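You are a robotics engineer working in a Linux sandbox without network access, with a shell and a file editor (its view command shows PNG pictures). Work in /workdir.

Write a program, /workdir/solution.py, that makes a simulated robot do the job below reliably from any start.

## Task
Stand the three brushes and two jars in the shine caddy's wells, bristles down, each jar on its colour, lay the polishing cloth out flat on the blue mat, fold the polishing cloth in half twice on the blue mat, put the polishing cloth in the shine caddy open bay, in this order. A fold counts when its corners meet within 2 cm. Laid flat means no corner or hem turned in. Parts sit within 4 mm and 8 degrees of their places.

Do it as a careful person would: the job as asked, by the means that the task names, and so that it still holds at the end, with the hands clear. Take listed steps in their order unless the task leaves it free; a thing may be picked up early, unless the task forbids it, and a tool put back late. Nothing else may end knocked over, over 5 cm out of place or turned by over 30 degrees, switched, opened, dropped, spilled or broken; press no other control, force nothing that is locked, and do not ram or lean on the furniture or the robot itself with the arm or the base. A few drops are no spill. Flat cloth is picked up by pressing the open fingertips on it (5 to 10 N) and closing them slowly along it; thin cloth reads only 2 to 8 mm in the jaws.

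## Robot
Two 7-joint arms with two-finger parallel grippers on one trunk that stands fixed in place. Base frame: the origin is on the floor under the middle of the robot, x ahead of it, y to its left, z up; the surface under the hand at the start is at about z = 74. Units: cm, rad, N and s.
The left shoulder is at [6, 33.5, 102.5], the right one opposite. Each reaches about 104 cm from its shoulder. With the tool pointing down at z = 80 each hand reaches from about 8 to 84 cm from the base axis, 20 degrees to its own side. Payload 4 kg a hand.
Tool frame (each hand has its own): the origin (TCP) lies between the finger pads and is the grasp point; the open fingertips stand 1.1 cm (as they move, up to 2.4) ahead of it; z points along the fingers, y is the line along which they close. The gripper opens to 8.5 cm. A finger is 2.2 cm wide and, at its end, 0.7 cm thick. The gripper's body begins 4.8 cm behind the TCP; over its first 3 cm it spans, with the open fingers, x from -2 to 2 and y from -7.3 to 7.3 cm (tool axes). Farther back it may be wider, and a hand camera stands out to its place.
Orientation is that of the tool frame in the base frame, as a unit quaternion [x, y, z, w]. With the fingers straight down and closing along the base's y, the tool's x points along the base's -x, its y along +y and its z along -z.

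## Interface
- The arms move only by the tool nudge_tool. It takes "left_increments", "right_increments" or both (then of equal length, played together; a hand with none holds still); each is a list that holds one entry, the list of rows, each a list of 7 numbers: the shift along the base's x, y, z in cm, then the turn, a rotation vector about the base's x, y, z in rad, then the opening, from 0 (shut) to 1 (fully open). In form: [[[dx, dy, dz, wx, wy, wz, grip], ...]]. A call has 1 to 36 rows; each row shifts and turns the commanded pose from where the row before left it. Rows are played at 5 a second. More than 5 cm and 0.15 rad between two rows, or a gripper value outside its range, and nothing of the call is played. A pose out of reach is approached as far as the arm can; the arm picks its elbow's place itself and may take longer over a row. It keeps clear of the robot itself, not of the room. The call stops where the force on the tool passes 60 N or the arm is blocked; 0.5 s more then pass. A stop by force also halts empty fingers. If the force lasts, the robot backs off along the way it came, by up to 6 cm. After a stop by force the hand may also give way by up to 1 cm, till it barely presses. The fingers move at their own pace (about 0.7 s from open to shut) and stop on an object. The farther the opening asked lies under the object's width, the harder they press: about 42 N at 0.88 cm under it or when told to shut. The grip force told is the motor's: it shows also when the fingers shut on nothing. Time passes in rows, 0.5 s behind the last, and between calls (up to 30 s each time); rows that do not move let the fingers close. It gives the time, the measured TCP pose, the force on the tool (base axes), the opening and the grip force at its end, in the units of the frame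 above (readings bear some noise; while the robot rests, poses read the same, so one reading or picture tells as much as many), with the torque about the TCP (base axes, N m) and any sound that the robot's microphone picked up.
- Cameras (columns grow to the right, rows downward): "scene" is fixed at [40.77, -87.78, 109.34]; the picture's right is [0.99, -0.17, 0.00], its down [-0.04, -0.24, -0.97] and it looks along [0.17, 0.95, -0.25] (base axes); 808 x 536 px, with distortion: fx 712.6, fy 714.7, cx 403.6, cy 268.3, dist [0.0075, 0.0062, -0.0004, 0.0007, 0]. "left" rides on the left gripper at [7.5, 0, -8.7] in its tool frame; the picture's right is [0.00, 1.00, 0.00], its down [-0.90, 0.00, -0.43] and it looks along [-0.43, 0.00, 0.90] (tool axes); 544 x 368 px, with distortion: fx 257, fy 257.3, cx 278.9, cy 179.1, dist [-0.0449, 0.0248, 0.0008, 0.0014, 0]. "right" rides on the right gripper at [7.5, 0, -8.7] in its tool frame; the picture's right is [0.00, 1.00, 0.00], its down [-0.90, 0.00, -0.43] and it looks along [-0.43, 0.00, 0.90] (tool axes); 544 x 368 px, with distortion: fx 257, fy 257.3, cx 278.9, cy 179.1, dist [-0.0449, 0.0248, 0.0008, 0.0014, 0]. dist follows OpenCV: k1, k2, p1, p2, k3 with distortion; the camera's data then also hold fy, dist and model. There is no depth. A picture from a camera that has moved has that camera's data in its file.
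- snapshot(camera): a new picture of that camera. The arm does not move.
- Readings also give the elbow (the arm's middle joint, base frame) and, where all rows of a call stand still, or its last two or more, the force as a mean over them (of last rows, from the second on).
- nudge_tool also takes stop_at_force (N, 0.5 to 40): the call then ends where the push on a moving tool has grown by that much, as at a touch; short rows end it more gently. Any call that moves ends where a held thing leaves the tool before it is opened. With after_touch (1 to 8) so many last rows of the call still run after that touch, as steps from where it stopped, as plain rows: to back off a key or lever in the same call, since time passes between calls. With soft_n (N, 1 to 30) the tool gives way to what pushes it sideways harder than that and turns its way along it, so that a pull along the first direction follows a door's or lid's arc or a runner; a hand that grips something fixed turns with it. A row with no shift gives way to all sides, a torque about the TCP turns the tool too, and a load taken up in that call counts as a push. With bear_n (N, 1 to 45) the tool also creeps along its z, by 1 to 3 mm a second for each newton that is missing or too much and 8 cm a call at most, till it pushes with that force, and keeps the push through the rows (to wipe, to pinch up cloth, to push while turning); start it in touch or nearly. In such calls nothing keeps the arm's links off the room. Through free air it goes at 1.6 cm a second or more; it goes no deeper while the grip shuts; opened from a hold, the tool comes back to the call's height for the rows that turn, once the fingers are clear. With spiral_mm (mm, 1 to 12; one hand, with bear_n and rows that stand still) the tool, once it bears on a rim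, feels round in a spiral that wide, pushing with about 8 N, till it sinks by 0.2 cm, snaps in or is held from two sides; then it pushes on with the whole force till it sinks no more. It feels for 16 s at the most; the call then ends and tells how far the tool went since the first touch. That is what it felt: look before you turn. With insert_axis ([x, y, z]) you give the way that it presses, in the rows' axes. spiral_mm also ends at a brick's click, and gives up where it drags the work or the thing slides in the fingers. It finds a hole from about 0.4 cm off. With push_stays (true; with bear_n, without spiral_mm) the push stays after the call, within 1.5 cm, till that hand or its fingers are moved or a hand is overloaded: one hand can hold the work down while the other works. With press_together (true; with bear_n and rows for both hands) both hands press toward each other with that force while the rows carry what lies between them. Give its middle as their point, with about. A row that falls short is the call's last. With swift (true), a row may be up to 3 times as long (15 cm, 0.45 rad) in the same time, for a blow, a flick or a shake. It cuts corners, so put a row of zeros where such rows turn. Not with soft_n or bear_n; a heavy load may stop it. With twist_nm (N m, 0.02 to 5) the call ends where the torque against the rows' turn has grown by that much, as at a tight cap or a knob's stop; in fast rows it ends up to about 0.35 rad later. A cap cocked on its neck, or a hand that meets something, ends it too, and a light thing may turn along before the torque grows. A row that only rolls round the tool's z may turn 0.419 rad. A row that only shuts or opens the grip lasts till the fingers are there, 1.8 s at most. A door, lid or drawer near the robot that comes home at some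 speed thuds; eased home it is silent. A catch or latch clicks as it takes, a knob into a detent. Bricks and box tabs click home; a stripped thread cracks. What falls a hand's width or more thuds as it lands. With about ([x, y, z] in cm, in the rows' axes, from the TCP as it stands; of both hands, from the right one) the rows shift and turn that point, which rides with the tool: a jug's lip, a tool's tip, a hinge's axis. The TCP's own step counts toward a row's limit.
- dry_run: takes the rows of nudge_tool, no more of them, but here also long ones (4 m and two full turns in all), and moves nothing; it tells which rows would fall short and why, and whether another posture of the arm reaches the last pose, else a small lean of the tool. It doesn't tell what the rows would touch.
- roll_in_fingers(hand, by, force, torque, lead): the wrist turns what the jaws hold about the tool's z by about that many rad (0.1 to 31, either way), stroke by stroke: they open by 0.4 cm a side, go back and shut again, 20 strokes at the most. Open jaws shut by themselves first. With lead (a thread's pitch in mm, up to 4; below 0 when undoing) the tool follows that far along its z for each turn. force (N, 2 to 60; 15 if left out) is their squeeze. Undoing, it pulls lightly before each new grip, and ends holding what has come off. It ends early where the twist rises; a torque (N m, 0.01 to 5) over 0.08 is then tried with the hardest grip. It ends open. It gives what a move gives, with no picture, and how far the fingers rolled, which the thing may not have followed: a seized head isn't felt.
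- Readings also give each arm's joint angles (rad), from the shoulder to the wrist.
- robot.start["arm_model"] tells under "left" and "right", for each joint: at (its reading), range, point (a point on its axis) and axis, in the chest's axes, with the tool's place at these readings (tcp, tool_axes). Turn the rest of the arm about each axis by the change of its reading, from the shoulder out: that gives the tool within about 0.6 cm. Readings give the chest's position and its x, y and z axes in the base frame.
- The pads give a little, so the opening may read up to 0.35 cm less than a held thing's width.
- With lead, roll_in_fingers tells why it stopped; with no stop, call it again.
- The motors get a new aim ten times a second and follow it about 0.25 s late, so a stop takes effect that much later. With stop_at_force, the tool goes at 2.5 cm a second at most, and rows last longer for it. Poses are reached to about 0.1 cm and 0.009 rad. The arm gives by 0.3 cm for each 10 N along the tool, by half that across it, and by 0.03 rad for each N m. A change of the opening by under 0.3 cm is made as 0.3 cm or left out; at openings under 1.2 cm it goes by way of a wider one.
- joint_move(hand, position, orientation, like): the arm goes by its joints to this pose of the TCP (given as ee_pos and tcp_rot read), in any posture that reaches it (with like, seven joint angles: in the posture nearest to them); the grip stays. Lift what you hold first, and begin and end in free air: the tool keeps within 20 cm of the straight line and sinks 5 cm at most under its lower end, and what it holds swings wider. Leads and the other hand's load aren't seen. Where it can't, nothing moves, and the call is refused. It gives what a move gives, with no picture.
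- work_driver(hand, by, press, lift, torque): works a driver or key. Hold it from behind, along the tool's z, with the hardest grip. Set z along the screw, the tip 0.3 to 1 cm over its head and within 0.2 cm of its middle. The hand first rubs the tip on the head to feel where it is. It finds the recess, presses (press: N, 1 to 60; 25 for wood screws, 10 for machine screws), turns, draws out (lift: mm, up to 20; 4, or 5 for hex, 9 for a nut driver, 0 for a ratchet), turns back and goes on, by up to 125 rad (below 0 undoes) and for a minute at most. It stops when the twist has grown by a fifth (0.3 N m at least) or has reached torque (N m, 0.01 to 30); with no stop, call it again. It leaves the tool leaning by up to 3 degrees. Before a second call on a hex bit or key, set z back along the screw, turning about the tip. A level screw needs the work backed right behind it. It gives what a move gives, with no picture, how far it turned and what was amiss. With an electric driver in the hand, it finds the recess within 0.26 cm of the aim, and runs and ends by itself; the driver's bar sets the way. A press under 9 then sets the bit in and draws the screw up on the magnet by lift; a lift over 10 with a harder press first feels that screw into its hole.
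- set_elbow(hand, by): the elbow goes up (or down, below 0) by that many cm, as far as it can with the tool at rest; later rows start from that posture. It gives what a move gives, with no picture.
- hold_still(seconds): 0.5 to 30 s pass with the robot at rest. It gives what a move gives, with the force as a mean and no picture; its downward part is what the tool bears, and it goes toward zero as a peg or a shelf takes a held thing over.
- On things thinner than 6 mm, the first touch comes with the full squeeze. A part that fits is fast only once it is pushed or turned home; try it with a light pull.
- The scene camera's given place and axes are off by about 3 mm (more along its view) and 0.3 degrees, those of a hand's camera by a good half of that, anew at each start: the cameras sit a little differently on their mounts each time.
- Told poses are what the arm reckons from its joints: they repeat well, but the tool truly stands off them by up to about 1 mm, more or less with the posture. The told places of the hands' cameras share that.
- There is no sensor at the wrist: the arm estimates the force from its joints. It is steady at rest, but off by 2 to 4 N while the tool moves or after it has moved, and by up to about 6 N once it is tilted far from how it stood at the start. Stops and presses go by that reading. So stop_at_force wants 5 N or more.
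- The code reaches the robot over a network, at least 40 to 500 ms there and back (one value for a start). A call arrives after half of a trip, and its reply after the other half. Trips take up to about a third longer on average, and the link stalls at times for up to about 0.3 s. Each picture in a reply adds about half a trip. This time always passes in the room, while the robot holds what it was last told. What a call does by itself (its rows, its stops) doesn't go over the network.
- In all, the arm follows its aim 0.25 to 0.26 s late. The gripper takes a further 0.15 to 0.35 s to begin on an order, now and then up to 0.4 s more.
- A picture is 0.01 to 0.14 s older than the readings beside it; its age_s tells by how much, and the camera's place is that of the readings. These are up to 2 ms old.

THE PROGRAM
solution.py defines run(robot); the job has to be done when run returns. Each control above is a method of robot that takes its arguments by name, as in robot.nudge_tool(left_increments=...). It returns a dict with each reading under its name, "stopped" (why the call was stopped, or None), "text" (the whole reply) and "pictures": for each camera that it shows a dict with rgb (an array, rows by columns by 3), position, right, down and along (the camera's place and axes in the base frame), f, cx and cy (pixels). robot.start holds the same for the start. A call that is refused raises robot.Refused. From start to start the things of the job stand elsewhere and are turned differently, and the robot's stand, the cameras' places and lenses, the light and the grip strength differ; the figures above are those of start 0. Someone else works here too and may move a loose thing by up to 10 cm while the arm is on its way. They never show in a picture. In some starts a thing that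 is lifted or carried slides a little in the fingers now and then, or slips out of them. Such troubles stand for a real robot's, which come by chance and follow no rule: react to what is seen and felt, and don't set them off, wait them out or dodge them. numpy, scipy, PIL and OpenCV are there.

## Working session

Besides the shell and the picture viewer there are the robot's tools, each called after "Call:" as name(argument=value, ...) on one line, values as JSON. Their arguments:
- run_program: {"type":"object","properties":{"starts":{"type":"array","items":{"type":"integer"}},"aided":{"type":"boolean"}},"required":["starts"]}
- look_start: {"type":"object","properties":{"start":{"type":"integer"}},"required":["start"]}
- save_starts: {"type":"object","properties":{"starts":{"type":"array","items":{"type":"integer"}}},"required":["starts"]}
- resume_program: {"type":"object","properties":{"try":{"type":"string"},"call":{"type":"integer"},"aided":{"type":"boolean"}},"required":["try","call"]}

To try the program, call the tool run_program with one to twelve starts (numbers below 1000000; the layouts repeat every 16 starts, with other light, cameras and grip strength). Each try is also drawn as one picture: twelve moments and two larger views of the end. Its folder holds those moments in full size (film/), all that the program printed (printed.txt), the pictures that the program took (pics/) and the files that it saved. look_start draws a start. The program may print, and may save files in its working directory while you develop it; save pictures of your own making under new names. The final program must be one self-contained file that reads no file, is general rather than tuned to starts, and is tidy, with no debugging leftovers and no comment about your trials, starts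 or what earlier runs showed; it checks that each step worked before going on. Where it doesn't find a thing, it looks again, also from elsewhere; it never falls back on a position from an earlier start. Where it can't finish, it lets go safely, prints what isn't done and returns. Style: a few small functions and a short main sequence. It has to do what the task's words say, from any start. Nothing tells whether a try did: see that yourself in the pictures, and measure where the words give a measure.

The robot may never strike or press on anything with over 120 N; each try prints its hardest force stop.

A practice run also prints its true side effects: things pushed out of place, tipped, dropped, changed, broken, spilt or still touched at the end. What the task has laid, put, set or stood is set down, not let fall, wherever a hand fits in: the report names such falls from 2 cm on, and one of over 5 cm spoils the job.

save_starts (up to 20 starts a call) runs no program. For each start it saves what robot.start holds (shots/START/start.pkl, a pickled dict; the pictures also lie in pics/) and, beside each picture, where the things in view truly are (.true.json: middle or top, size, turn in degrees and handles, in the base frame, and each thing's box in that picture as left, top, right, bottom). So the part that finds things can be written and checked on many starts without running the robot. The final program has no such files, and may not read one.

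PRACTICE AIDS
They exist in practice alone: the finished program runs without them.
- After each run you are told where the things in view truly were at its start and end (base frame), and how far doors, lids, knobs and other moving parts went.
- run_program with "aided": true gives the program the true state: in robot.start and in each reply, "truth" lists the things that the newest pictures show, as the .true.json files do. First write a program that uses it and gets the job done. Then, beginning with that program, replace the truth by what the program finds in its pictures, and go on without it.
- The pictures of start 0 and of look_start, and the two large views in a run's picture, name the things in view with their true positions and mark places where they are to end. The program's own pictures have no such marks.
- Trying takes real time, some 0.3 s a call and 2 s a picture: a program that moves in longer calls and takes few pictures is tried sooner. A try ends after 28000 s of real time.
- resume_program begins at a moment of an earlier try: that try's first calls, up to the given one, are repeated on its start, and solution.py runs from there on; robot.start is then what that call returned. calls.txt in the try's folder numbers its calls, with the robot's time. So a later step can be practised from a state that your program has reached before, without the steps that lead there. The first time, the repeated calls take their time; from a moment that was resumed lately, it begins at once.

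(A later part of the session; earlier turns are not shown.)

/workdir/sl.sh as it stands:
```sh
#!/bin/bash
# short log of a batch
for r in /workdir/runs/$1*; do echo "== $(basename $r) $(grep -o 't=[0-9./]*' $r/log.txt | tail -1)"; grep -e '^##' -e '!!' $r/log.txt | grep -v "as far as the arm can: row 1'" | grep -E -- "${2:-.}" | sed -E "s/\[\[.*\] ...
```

Call:
run_program(starts=[108,109,110,111,112,113,114,115,116,117,118,119], aided=true)

```text
start 108: the program ran to its end; ended at 817 s after 343 calls; force stops 0; side effects: none; picture: runs/108_start108/film.png
truly, at the start (base frame, cm): black cream jar middle [65.2, -18.6, 76.9], turned 0.0 degrees; brown cream jar middle [57.4, -18.6, 76.9], turned 0.0 degrees; dauber brush middle [71.8, -18.3, 78.7], turned -90.0 degrees; dauber brush middle [71.8, -26.3, 78.7], turned -90.0 degrees; shine brush middle [61.2, -26.3, 76.8], turned 0.0 degrees; polishing cloth middle [71.8, 0.0, 76.1], its own corners [[63.2, 4.9, 74.2], [62.9, -0.8, 74.2], [78.3, -0.5, 74.4], [77.1, 9.5, 74.7]], 27% lying open; blue mat top [70.8, 8.0, 74.1], turned -90.0 degrees; shine caddy open bay top [64.3, -22.3, 74.8], turned 0.0 degrees; thumb nut middle [55.8, -36.2, 74.7], turned -90.0 degrees; spacer middle [55.8, -41.8, 75.7], turned -90.0 degrees; thumb nut middle [62.0, -36.2, 74.7], turned -90.0 degrees; spacer middle [62.0, -41.8, 75.7], turned -90.0 degrees; navy cream jar middle [57.3, 31.3, 76.1], turned -90.0 degrees; thumb nut middle [68.2, -36.2, 74.7], turned -90.0 degrees; sole brush middle [56.3, -51.5, 76.0], turned -88.0 degrees; spacer middle [68.2, -41.8, 75.7], turned -90.0 degrees
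truly, at the end (base frame, cm): black cream jar middle [78.5, -16.7, 76.9], turned 0.0 degrees; brown cream jar middle [85.7, -16.7, 76.9], turned 0.0 degrees; dauber brush middle [78.3, -22.5, 78.7], turned -82.0 degrees; dauber brush middle [85.5, -22.4, 78.7], turned -88.0 degrees; shine brush middle [82.0, -28.3, 76.8], turned 0.0 degrees; polishing cloth middle [63.8, -21.9, 75.3], its own corners [[56.6, -28.5, 75.7], [57.2, -28.4, 75.9], [56.1, -28.4, 75.2], [56.9, -28.8, 75.7]], 26% lying open; blue mat top [70.8, 8.0, 74.1], turned -90.0 degrees; shine caddy open bay top [64.3, -22.3, 74.8], turned 0.0 degrees; shine caddy middle [71.0, -22.3, 75.4], turned 0.0 degrees; thumb nut middle [68.2, -36.2, 74.7], turned -90.0 degrees; thumb nut middle [62.0, -36.2, 74.7], turned -90.0 degrees; navy cream jar middle [57.3, 31.3, 76.1], turned -90.0 degrees; thumb nut middle [74.4, -36.2, 74.7], turned -90.0 degrees; spacer middle [68.2, -41.8, 75.7], turned -90.0 degrees; brown carton right bottom flap middle [58.3, 45.5, 74.5], turned to -0.0 degrees (shut 90.0, open 0.0); thumb nut middle [55.8, -36.2, 74.7], turned -90.0 degrees
truly, parts that move: brown carton right bottom flap turns from 90 (shut) to 0 (open) degrees: -0 at the start, -0 to -0 on the way, -0 at the end; brown carton right wall turns from 90 (shut) to 0 (open) degrees: 2 at the start, 2 to 2 on the way, 2 at the end; brown carton back bottom flap turns from 90 (shut) to 0 (open) degrees: 0 at the start, 0 to 0 on the way, 0 at the end; brown carton back wall turns from 90 (shut) to 0 (open) degrees: 178 at the start, 178 to 178 on the way, 178 at the end; brown carton right top flap turns from 90 (shut) to 0 (open) degrees: -0 at the start, -0 to -0 on the way, -0 at the end; brown carton back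 top flap turns from 90 (shut) to 0 (open) degrees: 0 at the start, 0 to 0 on the way, 0 at the end

start 109: the program ran to its end; ended at 1157 s after 592 calls; force stops 0; side effects: none; picture: runs/108_start109/film.png
truly, at the start (base frame, cm): black cream jar middle [65.2, -18.6, 76.9], turned 0.0 degrees; brown cream jar middle [57.4, -18.6, 76.9], turned 0.0 degrees; dauber brush middle [71.8, -18.3, 78.7], turned -90.0 degrees; dauber brush middle [71.8, -26.3, 78.7], turned -90.0 degrees; shine brush middle [61.2, -26.3, 76.8], turned 0.0 degrees; polishing cloth middle [80.2, -0.4, 76.3], its own corners [[72.9, 5.5, 74.2], [72.4, -3.8, 74.2], [89.0, -1.2, 74.4], [84.7, 10.0, 74.2]], 29% lying open; blue mat top [70.8, 8.0, 74.1], turned -90.0 degrees; shine caddy open bay top [64.3, -22.3, 74.8], turned 0.0 degrees; thumb nut middle [55.8, -36.2, 74.7], turned -90.0 degrees; thumb nut middle [62.0, -36.2, 74.7], turned -90.0 degrees; spacer middle [55.8, -41.8, 75.7], turned -90.0 degrees; navy cream jar middle [57.3, 31.3, 76.1], turned -90.0 degrees; spacer middle [62.0, -41.8, 75.7], turned -90.0 degrees; thumb nut middle [68.2, -36.2, 74.7], turned -90.0 degrees; shine caddy middle [71.0, -22.3, 75.4], turned 0.0 degrees; suede brush middle [68.3, 31.3, 76.0], turned -2.0 degrees
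truly, at the end (base frame, cm): black cream jar middle [78.5, -16.6, 76.9], turned 0.0 degrees; brown cream jar middle [85.7, -16.6, 76.9], turned 0.0 degrees; dauber brush middle [78.3, -22.5, 78.7], turned -88.0 degrees; dauber brush middle [85.6, -22.4, 78.7], turned -80.0 degrees; shine brush middle [82.1, -28.2, 76.8], turned 1.0 degrees; polishing cloth middle [65.9, 7.0, 75.5], its own corners [[53.0, 7.9, 75.4], [75.0, 6.0, 75.3], [68.2, 4.4, 74.9], [69.3, 5.5, 74.0]], 27% lying open; blue mat top [70.8, 8.0, 74.1], turned -90.0 degrees; shine caddy open bay top [64.4, -22.3, 74.8], turned 0.0 degrees; shine caddy middle [71.1, -22.3, 75.4], turned 0.0 degrees; shiny stud middle [95.4, 9.8, 90.8], turned -90.0 degrees; suede brush middle [68.3, 31.3, 76.0], turned -2.0 degrees; lace box middle [81.0, 31.3, 75.3], turned 2.0 degrees; navy cream jar middle [57.3, 31.3, 76.1], turned -90.0 degrees; football boot middle [98.3, 11.0, 82.0], turned -90.0 degrees; thumb nut middle [62.0, -36.2, 74.7], turned -90.0 degrees; thumb nut middle [68.2, -36.2, 74.7], turned -90.0 degrees
truly, parts that move: brown carton right bottom flap turns from 90 (shut) to 0 (open) degrees: -0 at the start, -0 to -0 on the way, -0 at the end; brown carton right wall turns from 90 (shut) to 0 (open) degrees: 2 at the start, 2 to 2 on the way, 2 at the end; brown carton back bottom flap turns from 90 (shut) to 0 (open) degrees: 0 at the start, 0 to 0 on the way, 0 at the end; brown carton back wall turns from 90 (shut) to 0 (open) degrees: 178 at the start, 178 to 178 on the way, 178 at the end; brown carton right top flap turns from 90 (shut) to 0 (open) degrees: -0 at the start, -0 to -0 on the way, -0 at the end; brown carton back top flap turns from 90 (shut) to 0 (open) degrees: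 0 at the start, 0 to 0 on the way, 0 at the end; brown carton front bottom flap turns from 90 (shut) to 0 (open) degrees: 0 at the start, 0 to 0 on the way, 0 at the end; brown carton left bottom flap turns from 90 (shut) to 0 (open) degrees: 0 at the start, 0 to 0 on the way, 0 at the end

start 110: the program ran to its end; ended at 884 s after 386 calls; force stops 0; side effects: none; picture: runs/108_start110/film.png
truly, at the start (base frame, cm): black cream jar middle [65.2, -23.6, 76.9], turned 0.0 degrees; brown cream jar middle [57.4, -23.6, 76.9], turned 0.0 degrees; dauber brush middle [71.8, -23.3, 78.7], turned -90.0 degrees; dauber brush middle [71.8, -31.3, 78.7], turned -90.0 degrees; shine brush middle [61.2, -31.3, 76.8], turned 0.0 degrees; polishing cloth middle [82.4, -5.2, 76.0], its own corners [[74.1, 2.2, 74.2], [73.9, -7.5, 74.2], [92.7, -7.5, 74.2], [85.6, 5.3, 75.2]], 31% lying open; blue mat top [70.8, 3.0, 74.1], turned -90.0 degrees; shine caddy open bay top [64.3, -27.3, 74.8], turned 0.0 degrees; spacer middle [55.8, -46.8, 75.7], turned -90.0 degrees; thumb nut middle [55.8, -41.2, 74.7], turned -90.0 degrees; spacer middle [62.0, -46.8, 75.7], turned -90.0 degrees; thumb nut middle [62.0, -41.2, 74.7], turned -90.0 degrees; sole brush middle [56.3, -56.5, 76.0], turned -88.0 degrees; spacer middle [68.2, -46.8, 75.7], turned -90.0 degrees; thumb nut middle [68.2, -41.2, 74.7], turned -90.0 degrees; sole brush middle [62.5, -56.5, 76.0], turned -91.0 degrees
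truly, at the end (base frame, cm): black cream jar middle [78.4, -21.7, 76.9], turned 0.0 degrees; brown cream jar middle [85.7, -21.7, 76.9], turned 0.0 degrees; dauber brush middle [78.4, -27.5, 78.7], turned -88.0 degrees; dauber brush middle [85.6, -27.5, 78.7], turned -88.0 degrees; shine brush middle [81.9, -33.3, 76.8], turned 0.0 degrees; polishing cloth middle [64.4, -27.0, 75.4], its own corners [[57.1, -33.7, 75.6], [57.5, -33.1, 76.5], [56.4, -33.2, 74.9], [57.4, -33.1, 75.1]], 26% lying open; blue mat top [70.8, 3.0, 74.1], turned -90.0 degrees; shine caddy open bay top [64.3, -27.3, 74.8], turned 0.0 degrees; shine caddy middle [71.0, -27.3, 75.4], turned 0.0 degrees; thumb nut middle [68.2, -41.2, 74.7], turned -90.0 degrees; thumb nut middle [62.0, -41.2, 74.7], turned -90.0 degrees; navy cream jar middle [57.3, 26.3, 76.1], turned -90.0 degrees; thumb nut middle [74.4, -41.2, 74.7], turned -90.0 degrees; brown carton right bottom flap middle [58.3, 40.5, 74.5], turned to -0.0 degrees (shut 90.0, open 0.0); spacer middle [68.2, -46.8, 75.7], turned -90.0 degrees; thumb nut middle [55.8, -41.2, 74.7], turned -90.0 degrees
truly, parts that move: brown carton right bottom flap turns from 90 (shut) to 0 (open) degrees: -0 at the start, -0 to -0 on the way, -0 at the end; brown carton right wall turns from 90 (shut) to 0 (open) degrees: 2 at the start, 2 to 2 on the way, 2 at the end; brown carton back bottom flap turns from 90 (shut) to 0 (open) degrees: 0 at the start, 0 to 0 on the way, 0 at the end; brown carton back wall turns from 90 (shut) to 0 (open) degrees: 178 at the start, 178 to 178 on the way, 178 at the end; brown carton right top flap turns from 90 (shut) to 0 (open) degrees: -0 at the start, -0 to -0 on the way, -0 at the end; brown carton back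 top flap turns from 90 (shut) to 0 (open) degrees: 0 at the start, 0 to 0 on the way, 0 at the end

start 111: the program ran to its end; ended at 1194 s after 551 calls; force stops 0; side effects: none; picture: runs/108_start111/film.png
truly, at the start (base frame, cm): black cream jar middle [61.5, -15.1, 76.9], turned 1.0 degrees; brown cream jar middle [53.7, -15.2, 76.9], turned 1.0 degrees; dauber brush middle [68.1, -14.7, 78.7], turned -89.0 degrees; dauber brush middle [68.2, -22.7, 78.7], turned -89.0 degrees; shine brush middle [57.6, -22.9, 76.8], turned 1.0 degrees; polishing cloth middle [78.5, 10.7, 76.2], its own corners [[72.7, 20.0, 74.2], [69.5, 11.9, 74.2], [85.2, 9.8, 74.2], [86.9, 18.0, 74.9]], 27% lying open; blue mat top [70.8, 13.0, 74.1], turned -90.0 degrees; shine caddy open bay top [60.7, -18.8, 74.8], turned 1.0 degrees; navy cream jar middle [57.3, 36.3, 76.1], turned -90.0 degrees; thumb nut middle [55.8, -31.2, 74.7], turned -90.0 degrees; spacer middle [55.8, -36.8, 75.7], turned -90.0 degrees; suede brush middle [68.3, 36.3, 76.0], turned -2.0 degrees; thumb nut middle [62.0, -31.2, 74.7], turned -90.0 degrees; spacer middle [62.0, -36.8, 75.7], turned -90.0 degrees; sole brush middle [56.3, -46.5, 76.0], turned -88.0 degrees; thumb nut middle [68.2, -31.2, 74.7], turned -90.0 degrees
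truly, at the end (base frame, cm): black cream jar middle [74.8, -12.9, 76.9], turned 1.0 degrees; brown cream jar middle [81.9, -12.9, 76.9], turned 1.0 degrees; dauber brush middle [74.9, -18.8, 78.7], turned -89.0 degrees; dauber brush middle [82.1, -18.7, 78.7], turned -89.0 degrees; shine brush middle [78.5, -24.5, 76.8], turned 1.0 degrees; polishing cloth middle [60.4, -18.5, 75.3], its own corners [[54.0, -25.2, 75.9], [54.9, -24.0, 75.7], [53.6, -25.5, 75.8], [52.4, -25.0, 75.2]], 26% lying open; blue mat top [70.8, 13.0, 74.1], turned -90.0 degrees; shine caddy open bay top [60.7, -18.8, 74.8], turned 1.0 degrees; shine caddy middle [67.4, -18.7, 75.4], turned 1.0 degrees; thumb nut middle [62.0, -31.2, 74.7], turned -90.0 degrees; thumb nut middle [68.2, -31.2, 74.7], turned -90.0 degrees; navy cream jar middle [57.3, 36.3, 76.1], turned -90.0 degrees; thumb nut middle [55.8, -31.2, 74.7], turned -90.0 degrees; thumb nut middle [74.4, -31.2, 74.7], turned -90.0 degrees; spacer middle [62.0, -36.8, 75.7], turned -90.0 degrees; spacer middle [68.2, -36.8, 75.7], turned -90.0 degrees
truly, parts that move: brown carton right bottom flap turns from 90 (shut) to 0 (open) degrees: -0 at the start, -0 to -0 on the way, -0 at the end; brown carton right wall turns from 90 (shut) to 0 (open) degrees: 2 at the start, 2 to 2 on the way, 2 at the end; brown carton back bottom flap turns from 90 (shut) to 0 (open) degrees: 0 at the start, 0 to 0 on the way, 0 at the end; brown carton back wall turns from 90 (shut) to 0 (open) degrees: 178 at the start, 178 to 178 on the way, 178 at the end; brown carton right top flap turns from 90 (shut) to 0 (open) degrees: -0 at the start, -0 to -0 on the way, -0 at the end; brown carton front bottom flap turns from 90 (shut) to 0 (open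) degrees: 0 at the start, 0 to 0 on the way, 0 at the end; brown carton left bottom flap turns from 90 (shut) to 0 (open) degrees: 0 at the start, 0 to 0 on the way, 0 at the end; brown carton back top flap turns from 90 (shut) to 0 (open) degrees: 0 at the start, 0 to 0 on the way, 0 at the end

start 112: the program ran to its end; ended at 842 s after 357 calls; force stops 0; side effects: none; picture: runs/108_start112/film.png
truly, at the start (base frame, cm): black cream jar middle [62.6, -14.2, 77.1], turned -8.0 degrees; brown cream jar middle [54.9, -13.1, 77.1], turned -8.0 degrees; dauber brush middle [69.2, -14.7, 78.8], turned -98.0 degrees; dauber brush middle [68.2, -22.6, 78.7], turned -98.0 degrees; shine brush middle [57.7, -21.2, 76.9], turned -8.0 degrees; polishing cloth middle [77.4, 1.1, 76.0], its own corners [[69.3, 7.5, 74.2], [68.4, -2.7, 74.2], [84.4, -0.3, 74.3], [81.9, 13.1, 74.5]], 34% lying open; blue mat top [70.8, 3.0, 74.1], turned -90.0 degrees; shine caddy open bay top [61.3, -17.7, 74.9], turned -8.0 degrees; navy cream jar middle [57.3, 26.3, 76.1], turned -90.0 degrees; suede brush middle [68.3, 26.3, 76.0], turned -2.0 degrees; brown carton right bottom flap middle [58.3, 40.5, 74.5], turned to -0.0 degrees (shut 90.0, open 0.0); thumb nut middle [55.8, -41.2, 74.7], turned -90.0 degrees; brown carton back bottom flap middle [57.9, 44.0, 75.2], turned to 0.0 degrees (shut 90.0, open 0.0); thumb nut middle [62.0, -41.2, 74.7], turned -90.0 degrees; shine caddy middle [67.9, -18.5, 75.5], turned -8.0 degrees; brown carton right wall middle [67.3, 40.5, 74.5], turned to 2.0 degrees (shut 90.0, open 0.0)
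truly, at the end (base frame, cm): black cream jar middle [76.0, -13.9, 77.1], turned -8.0 degrees; brown cream jar middle [83.2, -14.9, 77.1], turned -8.0 degrees; dauber brush middle [75.2, -19.8, 78.8], turned -95.0 degrees; dauber brush middle [82.4, -20.6, 78.8], turned -96.0 degrees; shine brush middle [77.9, -26.0, 76.8], turned -8.0 degrees; polishing cloth middle [61.3, -17.6, 75.6], its own corners [[53.6, -23.5, 75.0], [52.8, -22.8, 75.8], [52.6, -22.4, 75.0], [53.3, -21.9, 75.2]], 27% lying open; blue mat top [70.8, 3.0, 74.1], turned -90.0 degrees; shine caddy open bay top [61.3, -17.7, 74.9], turned -8.0 degrees; shine caddy middle [67.9, -18.6, 75.5], turned -8.0 degrees; brown carton back bottom flap middle [57.9, 44.0, 75.2], turned to 0.0 degrees (shut 90.0, open 0.0); navy cream jar middle [57.3, 26.3, 76.1], turned -90.0 degrees; brown carton right bottom flap middle [58.3, 40.5, 74.5], turned to -0.0 degrees (shut 90.0, open 0.0); brown carton right wall middle [67.3, 40.5, 74.5], turned to 2.0 degrees (shut 90.0, open 0.0); brown carton back wall middle [67.3, 44.0, 75.2], turned to 178.0 degrees (shut 90.0, open 0.0); thumb nut middle [62.0, -41.2, 74.7], turned -90.0 degrees; thumb nut middle [68.2, -41.2, 74.7], turned -90.0 degrees
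truly, parts that move: brown carton right bottom flap turns from 90 (shut) to 0 (open) degrees: -0 at the start, -0 to -0 on the way, -0 at the end; brown carton back bottom flap turns from 90 (shut) to 0 (open) degrees: 0 at the start, 0 to 0 on the way, 0 at the end; brown carton right wall turns from 90 (shut) to 0 (open) degrees: 2 at the start, 2 to 2 on the way, 2 at the end; brown carton back wall turns from 90 (shut) to 0 (open) degrees: 178 at the start, 178 to 178 on the way, 178 at the end; brown carton right top flap turns from 90 (shut) to 0 (open) degrees: -0 at the start, -0 to -0 on the way, -0 at the end; brown carton back top flap turns from 90 (shut) to 0 (open) degrees: 0 at the start, 0 to 0 on the way, 0 at the end; brown carton front bottom flap turns from 90 (shut) to 0 (open) degrees: 0 at the start, 0 to 0 on the way, 0 at the end

start 113: the program ran to its end; ended at 684 s after 300 calls; force stops 0; side effects: none; picture: runs/108_start113/film.png
truly, at the start (base frame, cm): black cream jar middle [61.8, -17.3, 77.0], turned 4.0 degrees; brown cream jar middle [54.1, -17.8, 77.0], turned 4.0 degrees; dauber brush middle [68.4, -16.5, 78.8], turned -86.0 degrees; dauber brush middle [69.0, -24.5, 78.7], turned -86.0 degrees; shine brush middle [58.4, -25.2, 76.9], turned 4.0 degrees; polishing cloth middle [77.4, 1.1, 76.0], its own corners [[69.3, 7.5, 74.2], [68.4, -2.7, 74.2], [84.4, -0.3, 74.3], [81.9, 13.1, 74.5]], 34% lying open; blue mat top [70.8, 3.0, 74.1], turned -90.0 degrees; shine caddy open bay top [61.3, -21.0, 74.9], turned 4.0 degrees; thumb nut middle [55.8, -41.2, 74.7], turned -90.0 degrees; spacer middle [55.8, -46.8, 75.7], turned -90.0 degrees; thumb nut middle [62.0, -41.2, 74.7], turned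 -90.0 degrees; spacer middle [62.0, -46.8, 75.7], turned -90.0 degrees; thumb nut middle [68.2, -41.2, 74.7], turned -90.0 degrees; navy cream jar middle [57.3, 26.3, 76.1], turned -90.0 degrees; spacer middle [68.2, -46.8, 75.7], turned -90.0 degrees; sole brush middle [56.3, -56.5, 76.0], turned -88.0 degrees
truly, at the end (base frame, cm): black cream jar middle [75.0, -14.3, 77.1], turned 4.0 degrees; brown cream jar middle [82.2, -13.9, 77.1], turned 4.0 degrees; dauber brush middle [75.3, -20.2, 78.8], turned -81.0 degrees; dauber brush middle [82.4, -19.6, 78.8], turned -81.0 degrees; shine brush middle [79.0, -25.9, 76.8], turned 4.0 degrees; polishing cloth middle [61.6, -20.7, 75.4], its own corners [[55.2, -28.1, 75.8], [54.6, -27.2, 75.8], [54.3, -27.6, 75.2], [54.7, -27.6, 75.5]], 26% lying open; blue mat top [70.8, 3.0, 74.1], turned -90.0 degrees; shine caddy open bay top [61.3, -21.0, 74.9], turned 4.0 degrees; shine caddy middle [67.9, -20.5, 75.5], turned 4.0 degrees; navy cream jar middle [57.3, 26.3, 76.1], turned -90.0 degrees; brown carton right bottom flap middle [58.3, 40.5, 74.5], turned to -0.0 degrees (shut 90.0, open 0.0); brown carton back bottom flap middle [57.9, 44.0, 75.2], turned to 0.0 degrees (shut 90.0, open 0.0); thumb nut middle [62.0, -41.2, 74.7], turned -90.0 degrees; thumb nut middle [68.2, -41.2, 74.7], turned -90.0 degrees; thumb nut middle [55.8, -41.2, 74.7], turned -90.0 degrees; thumb nut middle [74.4, -41.2, 74.7], turned -90.0 degrees
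truly, parts that move: brown carton right bottom flap turns from 90 (shut) to 0 (open) degrees: -0 at the start, -0 to -0 on the way, -0 at the end; brown carton right wall turns from 90 (shut) to 0 (open) degrees: 2 at the start, 2 to 2 on the way, 2 at the end; brown carton back bottom flap turns from 90 (shut) to 0 (open) degrees: 0 at the start, 0 to 0 on the way, 0 at the end; brown carton back wall turns from 90 (shut) to 0 (open) degrees: 178 at the start, 178 to 178 on the way, 178 at the end; brown carton right top flap turns from 90 (shut) to 0 (open) degrees: -0 at the start, -0 to -0 on the way, -0 at the end; brown carton back top flap turns from 90 (shut) to 0 (open) degrees: 0 at the start, 0 to 0 on the way, 0 at the end

start 114: the program ran to its end; ended at 860 s after 408 calls; force stops 0; side effects: none; picture: runs/108_start114/film.png
truly, at the start (base frame, cm): black cream jar middle [65.2, -23.6, 76.9], turned 0.0 degrees; brown cream jar middle [57.4, -23.6, 76.9], turned 0.0 degrees; dauber brush middle [71.8, -23.3, 78.7], turned -90.0 degrees; dauber brush middle [71.8, -31.3, 78.7], turned -90.0 degrees; shine brush middle [61.2, -31.3, 76.8], turned 0.0 degrees; polishing cloth middle [73.6, -4.6, 76.1], its own corners [[69.5, 3.0, 74.6], [65.0, -3.8, 74.2], [78.8, -6.6, 74.2], [82.2, 3.2, 74.3]], 26% lying open; blue mat top [70.8, 3.0, 74.1], turned -90.0 degrees; shine caddy open bay top [64.3, -27.3, 74.8], turned 0.0 degrees; spacer middle [55.8, -46.8, 75.7], turned -90.0 degrees; spacer middle [62.0, -46.8, 75.7], turned -90.0 degrees; thumb nut middle [55.8, -41.2, 74.7], turned -90.0 degrees; thumb nut middle [62.0, -41.2, 74.7], turned -90.0 degrees; sole brush middle [56.3, -56.5, 76.0], turned -88.0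 degrees; sole brush middle [62.5, -56.5, 76.0], turned -91.0 degrees; spacer middle [68.2, -46.8, 75.7], turned -90.0 degrees; thumb nut middle [68.2, -41.2, 74.7], turned -90.0 degrees
truly, at the end (base frame, cm): black cream jar middle [78.3, -21.8, 76.9], turned 0.0 degrees; brown cream jar middle [85.7, -21.6, 76.9], turned 0.0 degrees; dauber brush middle [78.4, -27.5, 78.7], turned -87.0 degrees; dauber brush middle [85.5, -27.5, 78.7], turned -87.0 degrees; shine brush middle [82.0, -33.2, 76.8], turned 0.0 degrees; polishing cloth middle [64.1, -26.6, 75.5], its own corners [[57.9, -34.0, 75.9], [58.4, -33.8, 76.3], [56.8, -33.2, 75.5], [58.1, -32.0, 76.2]], 27% lying open; blue mat top [70.8, 3.0, 74.1], turned -90.0 degrees; shine caddy open bay top [64.3, -27.3, 74.8], turned 0.0 degrees; shine caddy middle [71.0, -27.3, 75.4], turned 0.0 degrees; thumb nut middle [68.2, -41.2, 74.7], turned -90.0 degrees; thumb nut middle [62.0, -41.2, 74.7], turned -90.0 degrees; navy cream jar middle [57.3, 26.3, 76.1], turned -90.0 degrees; thumb nut middle [74.4, -41.2, 74.7], turned -90.0 degrees; thumb nut middle [55.8, -41.2, 74.7], turned -90.0 degrees; spacer middle [68.2, -46.8, 75.7], turned -90.0 degrees; brown carton right bottom flap middle [58.3, 40.5, 74.5], turned to -0.0 degrees (shut 90.0, open 0.0)
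truly, parts that move: brown carton right wall turns from 90 (shut) to 0 (open) degrees: 2 at the start, 2 to 2 on the way, 2 at the end; brown carton back bottom flap turns from 90 (shut) to 0 (open) degrees: 0 at the start, 0 to 0 on the way, 0 at the end; brown carton back wall turns from 90 (shut) to 0 (open) degrees: 178 at the start, 178 to 178 on the way, 178 at the end; brown carton right top flap turns from 90 (shut) to 0 (open) degrees: -0 at the start, -0 to -0 on the way, -0 at the end; brown carton right bottom flap turns from 90 (shut) to 0 (open) degrees: -0 at the start, -0 to -0 on the way, -0 at the end; brown carton back top flap turns from 90 (shut) to 0 (open) degrees: 0 at the start, 0 to 0 on the way, 0 at the end

start 115: the program ran to its end; ended at 668 s after 316 calls; force stops 0; side effects: none; picture: runs/108_start115/film.png
truly, at the start (base frame, cm): black cream jar middle [65.2, -13.6, 76.9], turned 0.0 degrees; brown cream jar middle [57.4, -13.6, 76.9], turned 0.0 degrees; dauber brush middle [71.8, -13.3, 78.7], turned -90.0 degrees; dauber brush middle [71.8, -21.3, 78.7], turned -90.0 degrees; shine brush middle [61.2, -21.3, 76.8], turned 0.0 degrees; polishing cloth middle [71.5, 10.3, 76.3], its own corners [[63.7, 17.2, 74.2], [62.8, 7.3, 74.3], [78.8, 11.3, 74.2], [73.8, 19.6, 74.5]], 27% lying open; blue mat top [70.8, 13.0, 74.1], turned -90.0 degrees; shine caddy open bay top [64.3, -17.3, 74.8], turned 0.0 degrees; navy cream jar middle [57.3, 36.3, 76.1], turned -90.0 degrees; suede brush middle [68.3, 36.3, 76.0], turned -2.0 degrees; thumb nut middle [55.8, -31.2, 74.7], turned -90.0 degrees; spacer middle [55.8, -36.8, 75.7], turned -90.0 degrees; thumb nut middle [62.0, -31.2, 74.7], turned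 -90.0 degrees; spacer middle [62.0, -36.8, 75.7], turned -90.0 degrees; lace box middle [81.0, 36.3, 75.3], turned 2.0 degrees; shiny stud middle [95.4, 14.8, 90.8], turned -90.0 degrees
truly, at the end (base frame, cm): black cream jar middle [78.6, -11.5, 76.9], turned 0.0 degrees; brown cream jar middle [85.8, -11.3, 76.9], turned 0.0 degrees; dauber brush middle [78.6, -17.4, 78.7], turned -85.0 degrees; dauber brush middle [85.8, -17.3, 78.7], turned -90.0 degrees; shine brush middle [82.0, -23.0, 76.8], turned 0.0 degrees; polishing cloth middle [64.3, -16.5, 75.2], its own corners [[56.5, -23.5, 75.1], [56.5, -22.9, 74.9], [58.3, -22.9, 76.3], [57.5, -23.4, 75.7]], 27% lying open; blue mat top [70.8, 13.0, 74.1], turned -90.0 degrees; shine caddy open bay top [64.5, -17.2, 74.8], turned 0.0 degrees; shine caddy middle [71.1, -17.2, 75.4], turned 0.0 degrees; thumb nut middle [68.2, -31.2, 74.7], turned -90.0 degrees; navy cream jar middle [57.3, 36.3, 76.1], turned -90.0 degrees; thumb nut middle [74.4, -31.2, 74.7], turned -90.0 degrees; thumb nut middle [62.0, -31.2, 74.7], turned -90.0 degrees; brown carton right bottom flap middle [58.3, 50.5, 74.5], turned to -0.0 degrees (shut 90.0, open 0.0); spacer middle [68.2, -36.8, 75.7], turned -90.0 degrees; brown carton back bottom flap middle [57.9, 54.0, 75.2], turned to 0.0 degrees (shut 90.0, open 0.0)
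truly, parts that move: brown carton right bottom flap turns from 90 (shut) to 0 (open) degrees: -0 at the start, -0 to -0 on the way, -0 at the end; brown carton right wall turns from 90 (shut) to 0 (open) degrees: 2 at the start, 2 to 2 on the way, 2 at the end; brown carton back bottom flap turns from 90 (shut) to 0 (open) degrees: 0 at the start, 0 to 0 on the way, 0 at the end; brown carton back wall turns from 90 (shut) to 0 (open) degrees: 178 at the start, 178 to 178 on the way, 178 at the end; brown carton right top flap turns from 90 (shut) to 0 (open) degrees: -0 at the start, -0 to -0 on the way, -0 at the end; brown carton back top flap turns from 90 (shut) to 0 (open) degrees: 0 at the start, 0 to 0 on the way, 0 at the end; brown carton front bottom flap turns from 90 (shut) to 0 (open) degrees: 0 at the start, 0 to 0 on the way, 0 at the end

start 116: the program ran to its end; ended at 1400 s after 574 calls; force stops 0; side effects: polishing cloth is still touched; picture: runs/108_start116/film.png
truly, at the start (base frame, cm): black cream jar middle [65.2, -13.6, 76.9], turned 0.0 degrees; brown cream jar middle [57.4, -13.6, 76.9], turned 0.0 degrees; dauber brush middle [71.8, -13.3, 78.7], turned -90.0 degrees; dauber brush middle [71.8, -21.3, 78.7], turned -90.0 degrees; shine brush middle [61.2, -21.3, 76.8], turned 0.0 degrees; polishing cloth middle [77.2, 4.6, 76.1], its own corners [[70.2, 12.6, 77.3], [68.8, 5.5, 74.2], [83.0, 1.4, 74.2], [86.7, 10.9, 76.1]], 25% lying open; blue mat top [70.8, 13.0, 74.1], turned -90.0 degrees; shine caddy open bay top [64.3, -17.3, 74.8], turned 0.0 degrees; thumb nut middle [55.8, -31.2, 74.7], turned -90.0 degrees; thumb nut middle [62.0, -31.2, 74.7], turned -90.0 degrees; spacer middle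 [55.8, -36.8, 75.7], turned -90.0 degrees; spacer middle [62.0, -36.8, 75.7], turned -90.0 degrees; thumb nut middle [68.2, -31.2, 74.7], turned -90.0 degrees; shine caddy middle [71.0, -17.3, 75.4], turned 0.0 degrees; navy cream jar middle [57.3, 36.3, 76.1], turned -90.0 degrees; spacer middle [68.2, -36.8, 75.7], turned -90.0 degrees
truly, at the end (base frame, cm): black cream jar middle [78.5, -11.6, 76.9], turned 0.0 degrees; brown cream jar middle [85.7, -11.6, 76.9], turned 0.0 degrees; dauber brush middle [78.3, -17.4, 78.7], turned -98.0 degrees; dauber brush middle [85.7, -17.4, 78.7], turned -90.0 degrees; shine brush middle [81.9, -23.2, 76.8], turned 0.0 degrees; polishing cloth middle [74.0, 11.6, 74.3], its own corners [[89.9, -1.4, 74.1], [57.5, 0.1, 74.2], [57.9, 24.9, 74.2], [87.7, 21.3, 75.2]], 99% lying open; blue mat top [70.8, 13.0, 74.1], turned -90.0 degrees; shine caddy open bay top [64.4, -17.3, 74.8], turned 0.0 degrees; suede brush middle [68.3, 36.3, 76.0], turned -2.0 degrees; lace box middle [81.0, 36.3, 75.3], turned 2.0 degrees; shine caddy middle [71.0, -17.3, 75.4], turned 0.0 degrees; shiny stud middle [95.3, -7.0, 76.7], turned -90.0 degrees; navy cream jar middle [57.3, 36.3, 76.1], turned -90.0 degrees; shiny stud middle [99.8, -7.0, 76.7], turned -90.0 degrees; stud rack middle [99.8, -7.0, 75.0], turned 0.0 degrees; brown carton right top flap middle [76.3, 50.5, 74.5], turned to -0.0 degrees (shut 90.0, open 0.0)
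truly, parts that move: brown carton right bottom flap turns from 90 (shut) to 0 (open) degrees: -0 at the start, -0 to -0 on the way, -0 at the end; brown carton right wall turns from 90 (shut) to 0 (open) degrees: 2 at the start, 2 to 2 on the way, 2 at the end; brown carton back bottom flap turns from 90 (shut) to 0 (open) degrees: 0 at the start, 0 to 0 on the way, 0 at the end; brown carton back wall turns from 90 (shut) to 0 (open) degrees: 178 at the start, 178 to 178 on the way, 178 at the end; brown carton right top flap turns from 90 (shut) to 0 (open) degrees: -0 at the start, -0 to -0 on the way, -0 at the end; brown carton back top flap turns from 90 (shut) to 0 (open) degrees: 0 at the start, 0 to 0 on the way, 0 at the end

start 117: the program ran to its end; ended at 978 s after 370 calls; force stops 0; side effects: none; picture: runs/108_start117/film.png
truly, at the start (base frame, cm): black cream jar middle [65.2, -23.6, 76.9], turned 0.0 degrees; brown cream jar middle [57.4, -23.6, 76.9], turned 0.0 degrees; dauber brush middle [71.8, -23.3, 78.7], turned -90.0 degrees; dauber brush middle [71.8, -31.3, 78.7], turned -90.0 degrees; shine brush middle [61.2, -31.3, 76.8], turned 0.0 degrees; polishing cloth middle [78.4, 0.7, 76.0], its own corners [[69.9, 6.0, 74.2], [72.1, -4.4, 74.2], [86.4, 5.6, 74.2], [83.3, 9.1, 75.0]], 27% lying open; blue mat top [70.8, 3.0, 74.1], turned -90.0 degrees; shine caddy open bay top [64.3, -27.3, 74.8], turned 0.0 degrees; thumb nut middle [55.8, -41.2, 74.7], turned -90.0 degrees; thumb nut middle [62.0, -41.2, 74.7], turned -90.0 degrees; spacer middle [55.8, -46.8, 75.7], turned -90.0 degrees; spacer middle [62.0, -46.8, 75.7], turned -90.0 degrees; thumb nut middle [68.2, -41.2, 74.7], turned -90.0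 degrees; spacer middle [68.2, -46.8, 75.7], turned -90.0 degrees; shine caddy middle [71.0, -27.3, 75.4], turned 0.0 degrees; thumb nut middle [74.4, -41.2, 74.7], turned -90.0 degrees
truly, at the end (base frame, cm): black cream jar middle [78.4, -21.9, 76.9], turned 0.0 degrees; brown cream jar middle [85.6, -21.8, 76.9], turned 0.0 degrees; dauber brush middle [78.4, -27.5, 78.7], turned -88.0 degrees; dauber brush middle [85.6, -27.6, 78.7], turned -87.0 degrees; shine brush middle [81.9, -33.3, 76.8], turned 0.0 degrees; polishing cloth middle [64.2, -27.8, 75.2], its own corners [[56.7, -33.5, 76.3], [56.5, -33.7, 75.4], [56.3, -34.1, 75.2], [56.1, -33.6, 74.9]], 26% lying open; blue mat top [70.8, 3.0, 74.1], turned -90.0 degrees; shine caddy open bay top [64.3, -27.3, 74.8], turned 0.0 degrees; shine caddy middle [71.0, -27.3, 75.4], turned 0.0 degrees; thumb nut middle [68.2, -41.2, 74.7], turned -90.0 degrees; thumb nut middle [62.0, -41.2, 74.7], turned -90.0 degrees; navy cream jar middle [57.3, 26.3, 76.1], turned -90.0 degrees; thumb nut middle [74.4, -41.2, 74.7], turned -90.0 degrees; brown carton right bottom flap middle [58.3, 40.5, 74.5], turned to -0.0 degrees (shut 90.0, open 0.0); thumb nut middle [55.8, -41.2, 74.7], turned -90.0 degrees; spacer middle [68.2, -46.8, 75.7], turned -90.0 degrees
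truly, parts that move: brown carton right bottom flap turns from 90 (shut) to 0 (open) degrees: -0 at the start, -0 to -0 on the way, -0 at the end; brown carton right wall turns from 90 (shut) to 0 (open) degrees: 2 at the start, 2 to 2 on the way, 2 at the end; brown carton back bottom flap turns from 90 (shut) to 0 (open) degrees: 0 at the start, 0 to 0 on the way, 0 at the end; brown carton back wall turns from 90 (shut) to 0 (open) degrees: 178 at the start, 178 to 178 on the way, 178 at the end; brown carton right top flap turns from 90 (shut) to 0 (open) degrees: -0 at the start, -0 to -0 on the way, -0 at the end; brown carton back top flap turns from 90 (shut) to 0 (open) degrees: 0 at the start, 0 to 0 on the way, 0 at the end

start 118: the program ran to its end; ended at 692 s after 333 calls; force stops 0; side effects: none; picture: runs/108_start118/film.png
truly, at the start (base frame, cm): black cream jar middle [65.2, -23.6, 76.9], turned 0.0 degrees; brown cream jar middle [57.4, -23.6, 76.9], turned 0.0 degrees; dauber brush middle [71.8, -23.3, 78.7], turned -90.0 degrees; dauber brush middle [71.8, -31.3, 78.7], turned -90.0 degrees; shine brush middle [61.2, -31.3, 76.8], turned 0.0 degrees; polishing cloth middle [78.0, -0.5, 76.1], its own corners [[69.5, 4.4, 75.7], [70.6, -4.5, 74.2], [84.8, 0.8, 74.2], [81.8, 10.3, 74.4]], 26% lying open; blue mat top [70.8, 3.0, 74.1], turned -90.0 degrees; shine caddy open bay top [64.3, -27.3, 74.8], turned 0.0 degrees; thumb nut middle [55.8, -41.2, 74.7], turned -90.0 degrees; spacer middle [55.8, -46.8, 75.7], turned -90.0 degrees; thumb nut middle [62.0, -41.2, 74.7], turned -90.0 degrees; navy cream jar middle [57.3, 26.3, 76.1], turned -90.0 degrees; spacer middle [62.0, -46.8, 75.7], turned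 -90.0 degrees; thumb nut middle [68.2, -41.2, 74.7], turned -90.0 degrees; suede brush middle [68.3, 26.3, 76.0], turned -2.0 degrees; spacer middle [68.2, -46.8, 75.7], turned -90.0 degrees
truly, at the end (base frame, cm): black cream jar middle [78.4, -21.6, 76.9], turned 0.0 degrees; brown cream jar middle [85.7, -21.7, 76.9], turned 0.0 degrees; dauber brush middle [78.4, -27.6, 78.7], turned -90.0 degrees; dauber brush middle [85.7, -27.6, 78.7], turned -89.0 degrees; shine brush middle [81.9, -33.2, 76.8], turned 0.0 degrees; polishing cloth middle [63.9, -27.2, 75.3], its own corners [[56.8, -34.2, 75.4], [56.8, -33.0, 75.6], [56.4, -33.6, 74.9], [56.2, -33.7, 75.1]], 27% lying open; blue mat top [70.8, 3.0, 74.1], turned -90.0 degrees; shine caddy open bay top [64.3, -27.3, 74.8], turned 0.0 degrees; shine caddy middle [71.0, -27.3, 75.4], turned 0.0 degrees; thumb nut middle [68.2, -41.2, 74.7], turned -90.0 degrees; navy cream jar middle [57.3, 26.3, 76.1], turned -90.0 degrees; thumb nut middle [62.0, -41.2, 74.7], turned -90.0 degrees; thumb nut middle [74.4, -41.2, 74.7], turned -90.0 degrees; brown carton right bottom flap middle [58.3, 40.5, 74.5], turned to -0.0 degrees (shut 90.0, open 0.0); thumb nut middle [55.8, -41.2, 74.7], turned -90.0 degrees; spacer middle [68.2, -46.8, 75.7], turned -90.0 degrees
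truly, parts that move: brown carton right bottom flap turns from 90 (shut) to 0 (open) degrees: -0 at the start, -0 to -0 on the way, -0 at the end; brown carton right wall turns from 90 (shut) to 0 (open) degrees: 2 at the start, 2 to 2 on the way, 2 at the end; brown carton back bottom flap turns from 90 (shut) to 0 (open) degrees: 0 at the start, 0 to 0 on the way, 0 at the end; brown carton back wall turns from 90 (shut) to 0 (open) degrees: 178 at the start, 178 to 178 on the way, 178 at the end; brown carton right top flap turns from 90 (shut) to 0 (open) degrees: -0 at the start, -0 to -0 on the way, -0 at the end; brown carton back top flap turns from 90 (shut) to 0 (open) degrees: 0 at the start, 0 to 0 on the way, 0 at the end

start 119: the program ran to its end; ended at 958 s after 419 calls; force stops 0; side effects: none; picture: runs/108_start119/film.png
truly, at the start (base frame, cm): black cream jar middle [65.2, -23.6, 76.9], turned 0.0 degrees; brown cream jar middle [57.4, -23.6, 76.9], turned 0.0 degrees; dauber brush middle [71.8, -23.3, 78.7], turned -90.0 degrees; dauber brush middle [71.8, -31.3, 78.7], turned -90.0 degrees; shine brush middle [61.2, -31.3, 76.8], turned 0.0 degrees; polishing cloth middle [77.8, -0.5, 76.2], its own corners [[69.3, 5.1, 74.2], [70.1, -4.3, 74.2], [84.0, 1.8, 74.2], [78.9, 10.4, 74.6]], 27% lying open; blue mat top [70.8, 3.0, 74.1], turned -90.0 degrees; shine caddy open bay top [64.3, -27.3, 74.8], turned 0.0 degrees; navy cream jar middle [57.3, 26.3, 76.1], turned -90.0 degrees; thumb nut middle [55.8, -41.2, 74.7], turned -90.0 degrees; spacer middle [55.8, -46.8, 75.7], turned -90.0 degrees; thumb nut middle [62.0, -41.2, 74.7], turned -90.0 degrees; spacer middle [62.0, -46.8, 75.7], turned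 -90.0 degrees; sole brush middle [56.3, -56.5, 76.0], turned -88.0 degrees; suede brush middle [68.3, 26.3, 76.0], turned -2.0 degrees; thumb nut middle [68.2, -41.2, 74.7], turned -90.0 degrees
truly, at the end (base frame, cm): black cream jar middle [78.5, -21.6, 76.9], turned 1.0 degrees; brown cream jar middle [85.7, -21.6, 76.9], turned 1.0 degrees; dauber brush middle [78.5, -27.3, 78.7], turned -90.0 degrees; dauber brush middle [85.7, -27.3, 78.7], turned -89.0 degrees; shine brush middle [82.1, -33.1, 76.8], turned 0.0 degrees; polishing cloth middle [64.0, -26.4, 75.5], its own corners [[56.4, -32.8, 75.2], [57.9, -30.9, 75.4], [57.4, -33.8, 75.2], [57.8, -33.3, 75.8]], 27% lying open; blue mat top [70.8, 3.0, 74.1], turned -90.0 degrees; shine caddy open bay top [64.4, -27.2, 74.8], turned 0.0 degrees; shine caddy middle [71.1, -27.2, 75.4], turned 0.0 degrees; thumb nut middle [68.2, -41.2, 74.7], turned -90.0 degrees; navy cream jar middle [57.3, 26.3, 76.1], turned -90.0 degrees; thumb nut middle [62.0, -41.2, 74.7], turned -90.0 degrees; thumb nut middle [74.4, -41.2, 74.7], turned -90.0 degrees; brown carton right bottom flap middle [58.3, 40.5, 74.5], turned to -0.0 degrees (shut 90.0, open 0.0); thumb nut middle [55.8, -41.2, 74.7], turned -90.0 degrees; spacer middle [68.2, -46.8, 75.7], turned -90.0 degrees
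truly, parts that move: brown carton right wall turns from 90 (shut) to 0 (open) degrees: 2 at the start, 2 to 2 on the way, 2 at the end; brown carton back bottom flap turns from 90 (shut) to 0 (open) degrees: 0 at the start, 0 to 0 on the way, 0 at the end; brown carton back wall turns from 90 (shut) to 0 (open) degrees: 178 at the start, 178 to 178 on the way, 178 at the end; brown carton right top flap turns from 90 (shut) to 0 (open) degrees: -0 at the start, -0 to -0 on the way, -0 at the end; brown carton right bottom flap turns from 90 (shut) to 0 (open) degrees: -0 at the start, -0 to -0 on the way, -0 at the end; brown carton back top flap turns from 90 (shut) to 0 (open) degrees: 0 at the start, 0 to 0 on the way, 0 at the end
```

```bash
cd /workdir; grep -H -E '^(Trying|Stopped)' runs/108*/log.txt; ./sl.sh 108 'STEP|CUT' 400; python3 dev/t_fold.py 108
```

```text
runs/108_start109/log.txt:Trying again: the shine brush slipped out of the fingers.
runs/108_start109/log.txt:Trying again: the cloth slipped out of the fingers.
runs/108_start109/log.txt:Trying again: the cloth slipped out of the fingers.
runs/108_start109/log.txt:Trying again: the hands cannot get there.
runs/108_start109/log.txt:Trying again: the hands cannot get there.
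runs/108_start109/log.txt:Trying again: the hands cannot get there.
runs/108_start109/log.txt:Trying again: the hands cannot get there.
runs/108_start109/log.txt:Trying again: the cloth slipped out of the fingers.
runs/108_start109/log.txt:Trying again: the cloth slipped out of the fingers.
runs/108_start109/log.txt:Trying again: the cloth slipped out of the fingers.
runs/108_start109/log.txt:Trying again: the hands cannot get there.
runs/108_start109/log.txt:Trying again: the cloth slipped out of the fingers.
runs/108_start109/log.txt:Trying again: the cloth slipped out of the fingers.
runs/108_start109/log.txt:Trying again: the cloth slipped out of the fingers.
runs/108_start109/log.txt:Trying again: the cloth slipped out of the fingers.
runs/108_start109/log.txt:Trying again: the cloth slipped out of the fingers.
runs/108_start109/log.txt:Trying again: the hands cannot get there.
runs/108_start109/log.txt:Stopped: the cloth could not be laid flat. Not done: lay the cloth flat, fold it twice and put it in the bay.
runs/108_start111/log.txt:Trying again: the cloth slipped out of the fingers.
runs/108_start111/log.txt:Trying again: the hands cannot get there.
runs/108_start116/log.txt:Trying again: the cloth slipped out of the fingers.
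runs/108_start116/log.txt:Trying again: the cloth does not open.
runs/108_start116/log.txt:Trying again: the hands cannot get there.
runs/108_start119/log.txt:Trying again: the cloth does not open.
== 108_start108 t=815.8/1911
STEP parts done;STEP None;STEP left;STEP pat;STEP flat;STEP fold_across;STEP fold_sideways;STEP done;

== 108_start109 t=1156.7/2521
STEP parts done;STEP None;

== 108_start110 t=882.9/2069
STEP parts done;STEP None;STEP near;STEP pat;STEP centre;STEP flat;STEP fold_across;STEP fold_sideways;STEP done;

== 108_start111 t=1193.3/2593
STEP parts done;STEP None;STEP near;STEP pat;STEP centre;STEP flat;STEP None;STEP left;STEP right;STEP left;STEP pat;STEP flat;STEP fold_across;STEP fold_sideways;STEP done;

== 108_start112 t=840.2/1776
STEP parts done;STEP None;STEP left;STEP pat;STEP near;STEP centre;STEP pat;STEP centre;STEP flat;STEP fold_across;STEP fold_sideways;STEP done;

== 108_start113 t=682.1/1452
STEP parts done;STEP None;STEP left;STEP pat;STEP flat;STEP fold_across;STEP fold_sideways;STEP done;

== 108_start114 t=859.4/2035
STEP parts done;STEP None;STEP left;STEP pat;STEP near;STEP pat;STEP centre;STEP flat;STEP fold_across;STEP fold_sideways;STEP done;

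== 108_start115 t=667.0/1431
STEP parts done;STEP None;STEP near;STEP pat;STEP flat;STEP fold_across;STEP fold_sideways;STEP done;

== 108_start116 t=1400.1/3379
STEP parts done;STEP None;STEP left;STEP pat;STEP flat;STEP fold_across;STEP None;STEP near;STEP pat;CUT;

== 108_start117 t=975.4/2187
STEP parts done;STEP None;STEP right;STEP near;STEP pat;STEP flat;STEP fold_across;STEP fold_sideways;STEP done;

== 108_start118 t=691.1/1617
STEP parts done;STEP None;STEP left;STEP pat;STEP flat;STEP fold_across;STEP fold_sideways;STEP done;

== 108_start119 t=956.8/2154
STEP parts done;STEP None;STEP left;STEP pat;STEP flat;STEP fold_across;STEP fold_sideways;STEP done;

08 top-bot [-0.1  0.3  0.4] held-far L [-0.3  0.1  0.4] R [ 0.1 -0.2  0.0] {'juts': array([ 2.2,  1.9]), 'skew': 0.0, 'j2': array([ 1.8,  2.0])}
10 top-bot [ 0.0 -0.2  0.3] held-far L [-0.2 -0.1  0.3] R [ 0.1  0.2 -0.1] {'juts': array([ 2.0,  1.9]), 'skew': -0.2, 'j2': array([ 2.1,  2.2])}
11 top-bot [ 0.5  0.7 -0.6] held-far L [ 0.4  1.1 -0.9] R [ 0.1 -0.1 -0.1] {'juts': array([ 2.0,  1.4]), 'skew': 0.0, 'j2': array([ 1.8,  1.9])}
12 top-bot [ 0.0 -0.7  0.0] held-far L [ 0.2 -0.8 -0.7] R [ 0.3  0.7 -0.3] {'juts': array([ 2.2,  2.1]), 'skew': -0.2, 'j2': array([ 1.9,  1.8])}
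13 top-bot [ 0.2  0.1 -0.0] held-far L [ 0.2 -1.0 -0.6] R [ 0.2  0.3 -0.1] {'juts': array([ 1.9,  1.6]), 'skew': 0.3, 'j2': array([ 1.9,  1.7])}
14 top-bot [ 0.1 -1.1 -0.1] held-far L [-0.3 -0.2  0.4] R [ 0.4  1.5 -0.8] {'juts': array([ 1.8,  1.5]), 'skew': 0.0, 'j2': array([ 1.9,  1.7])}
15 top-bot [ 0.4  0.1 -0.4] held-far L [-0.5 -0.3  0.9] R [-0.1 -0.3  0.4] {'juts': array([ 2.1,  1.6]), 'skew': 1.1, 'j2': array([ 2.7,  1.2])}
17 top-bot [ 0.1  0.1  0.3] held-far L [-0.1 -0.1  0.1] R [ 0.2 -0.7 -0.2] {'juts': array([ 2.4,  2.0]), 'skew': -0.3, 'j2': array([ 2.0,  2.3])}
18 top-bot [ 0.1  0.3  0.0] held-far L [ 0.0 -1.2  0.1] R [-0.3  0.3  0.9] {'juts': array([ 1.8,  1.7]), 'skew': 0.5, 'j2': array([ 2.1,  1.9])}
19 top-bot [ 0.1 -1.6  0.1] held-far L [-0.3 -0.6  0.4] R [ 0.6  2.0 -0.9] {'juts': array([ 1.9,  2.4]), 'skew': -0.9, 'j2': array([ 2.0,  1.7])}
```

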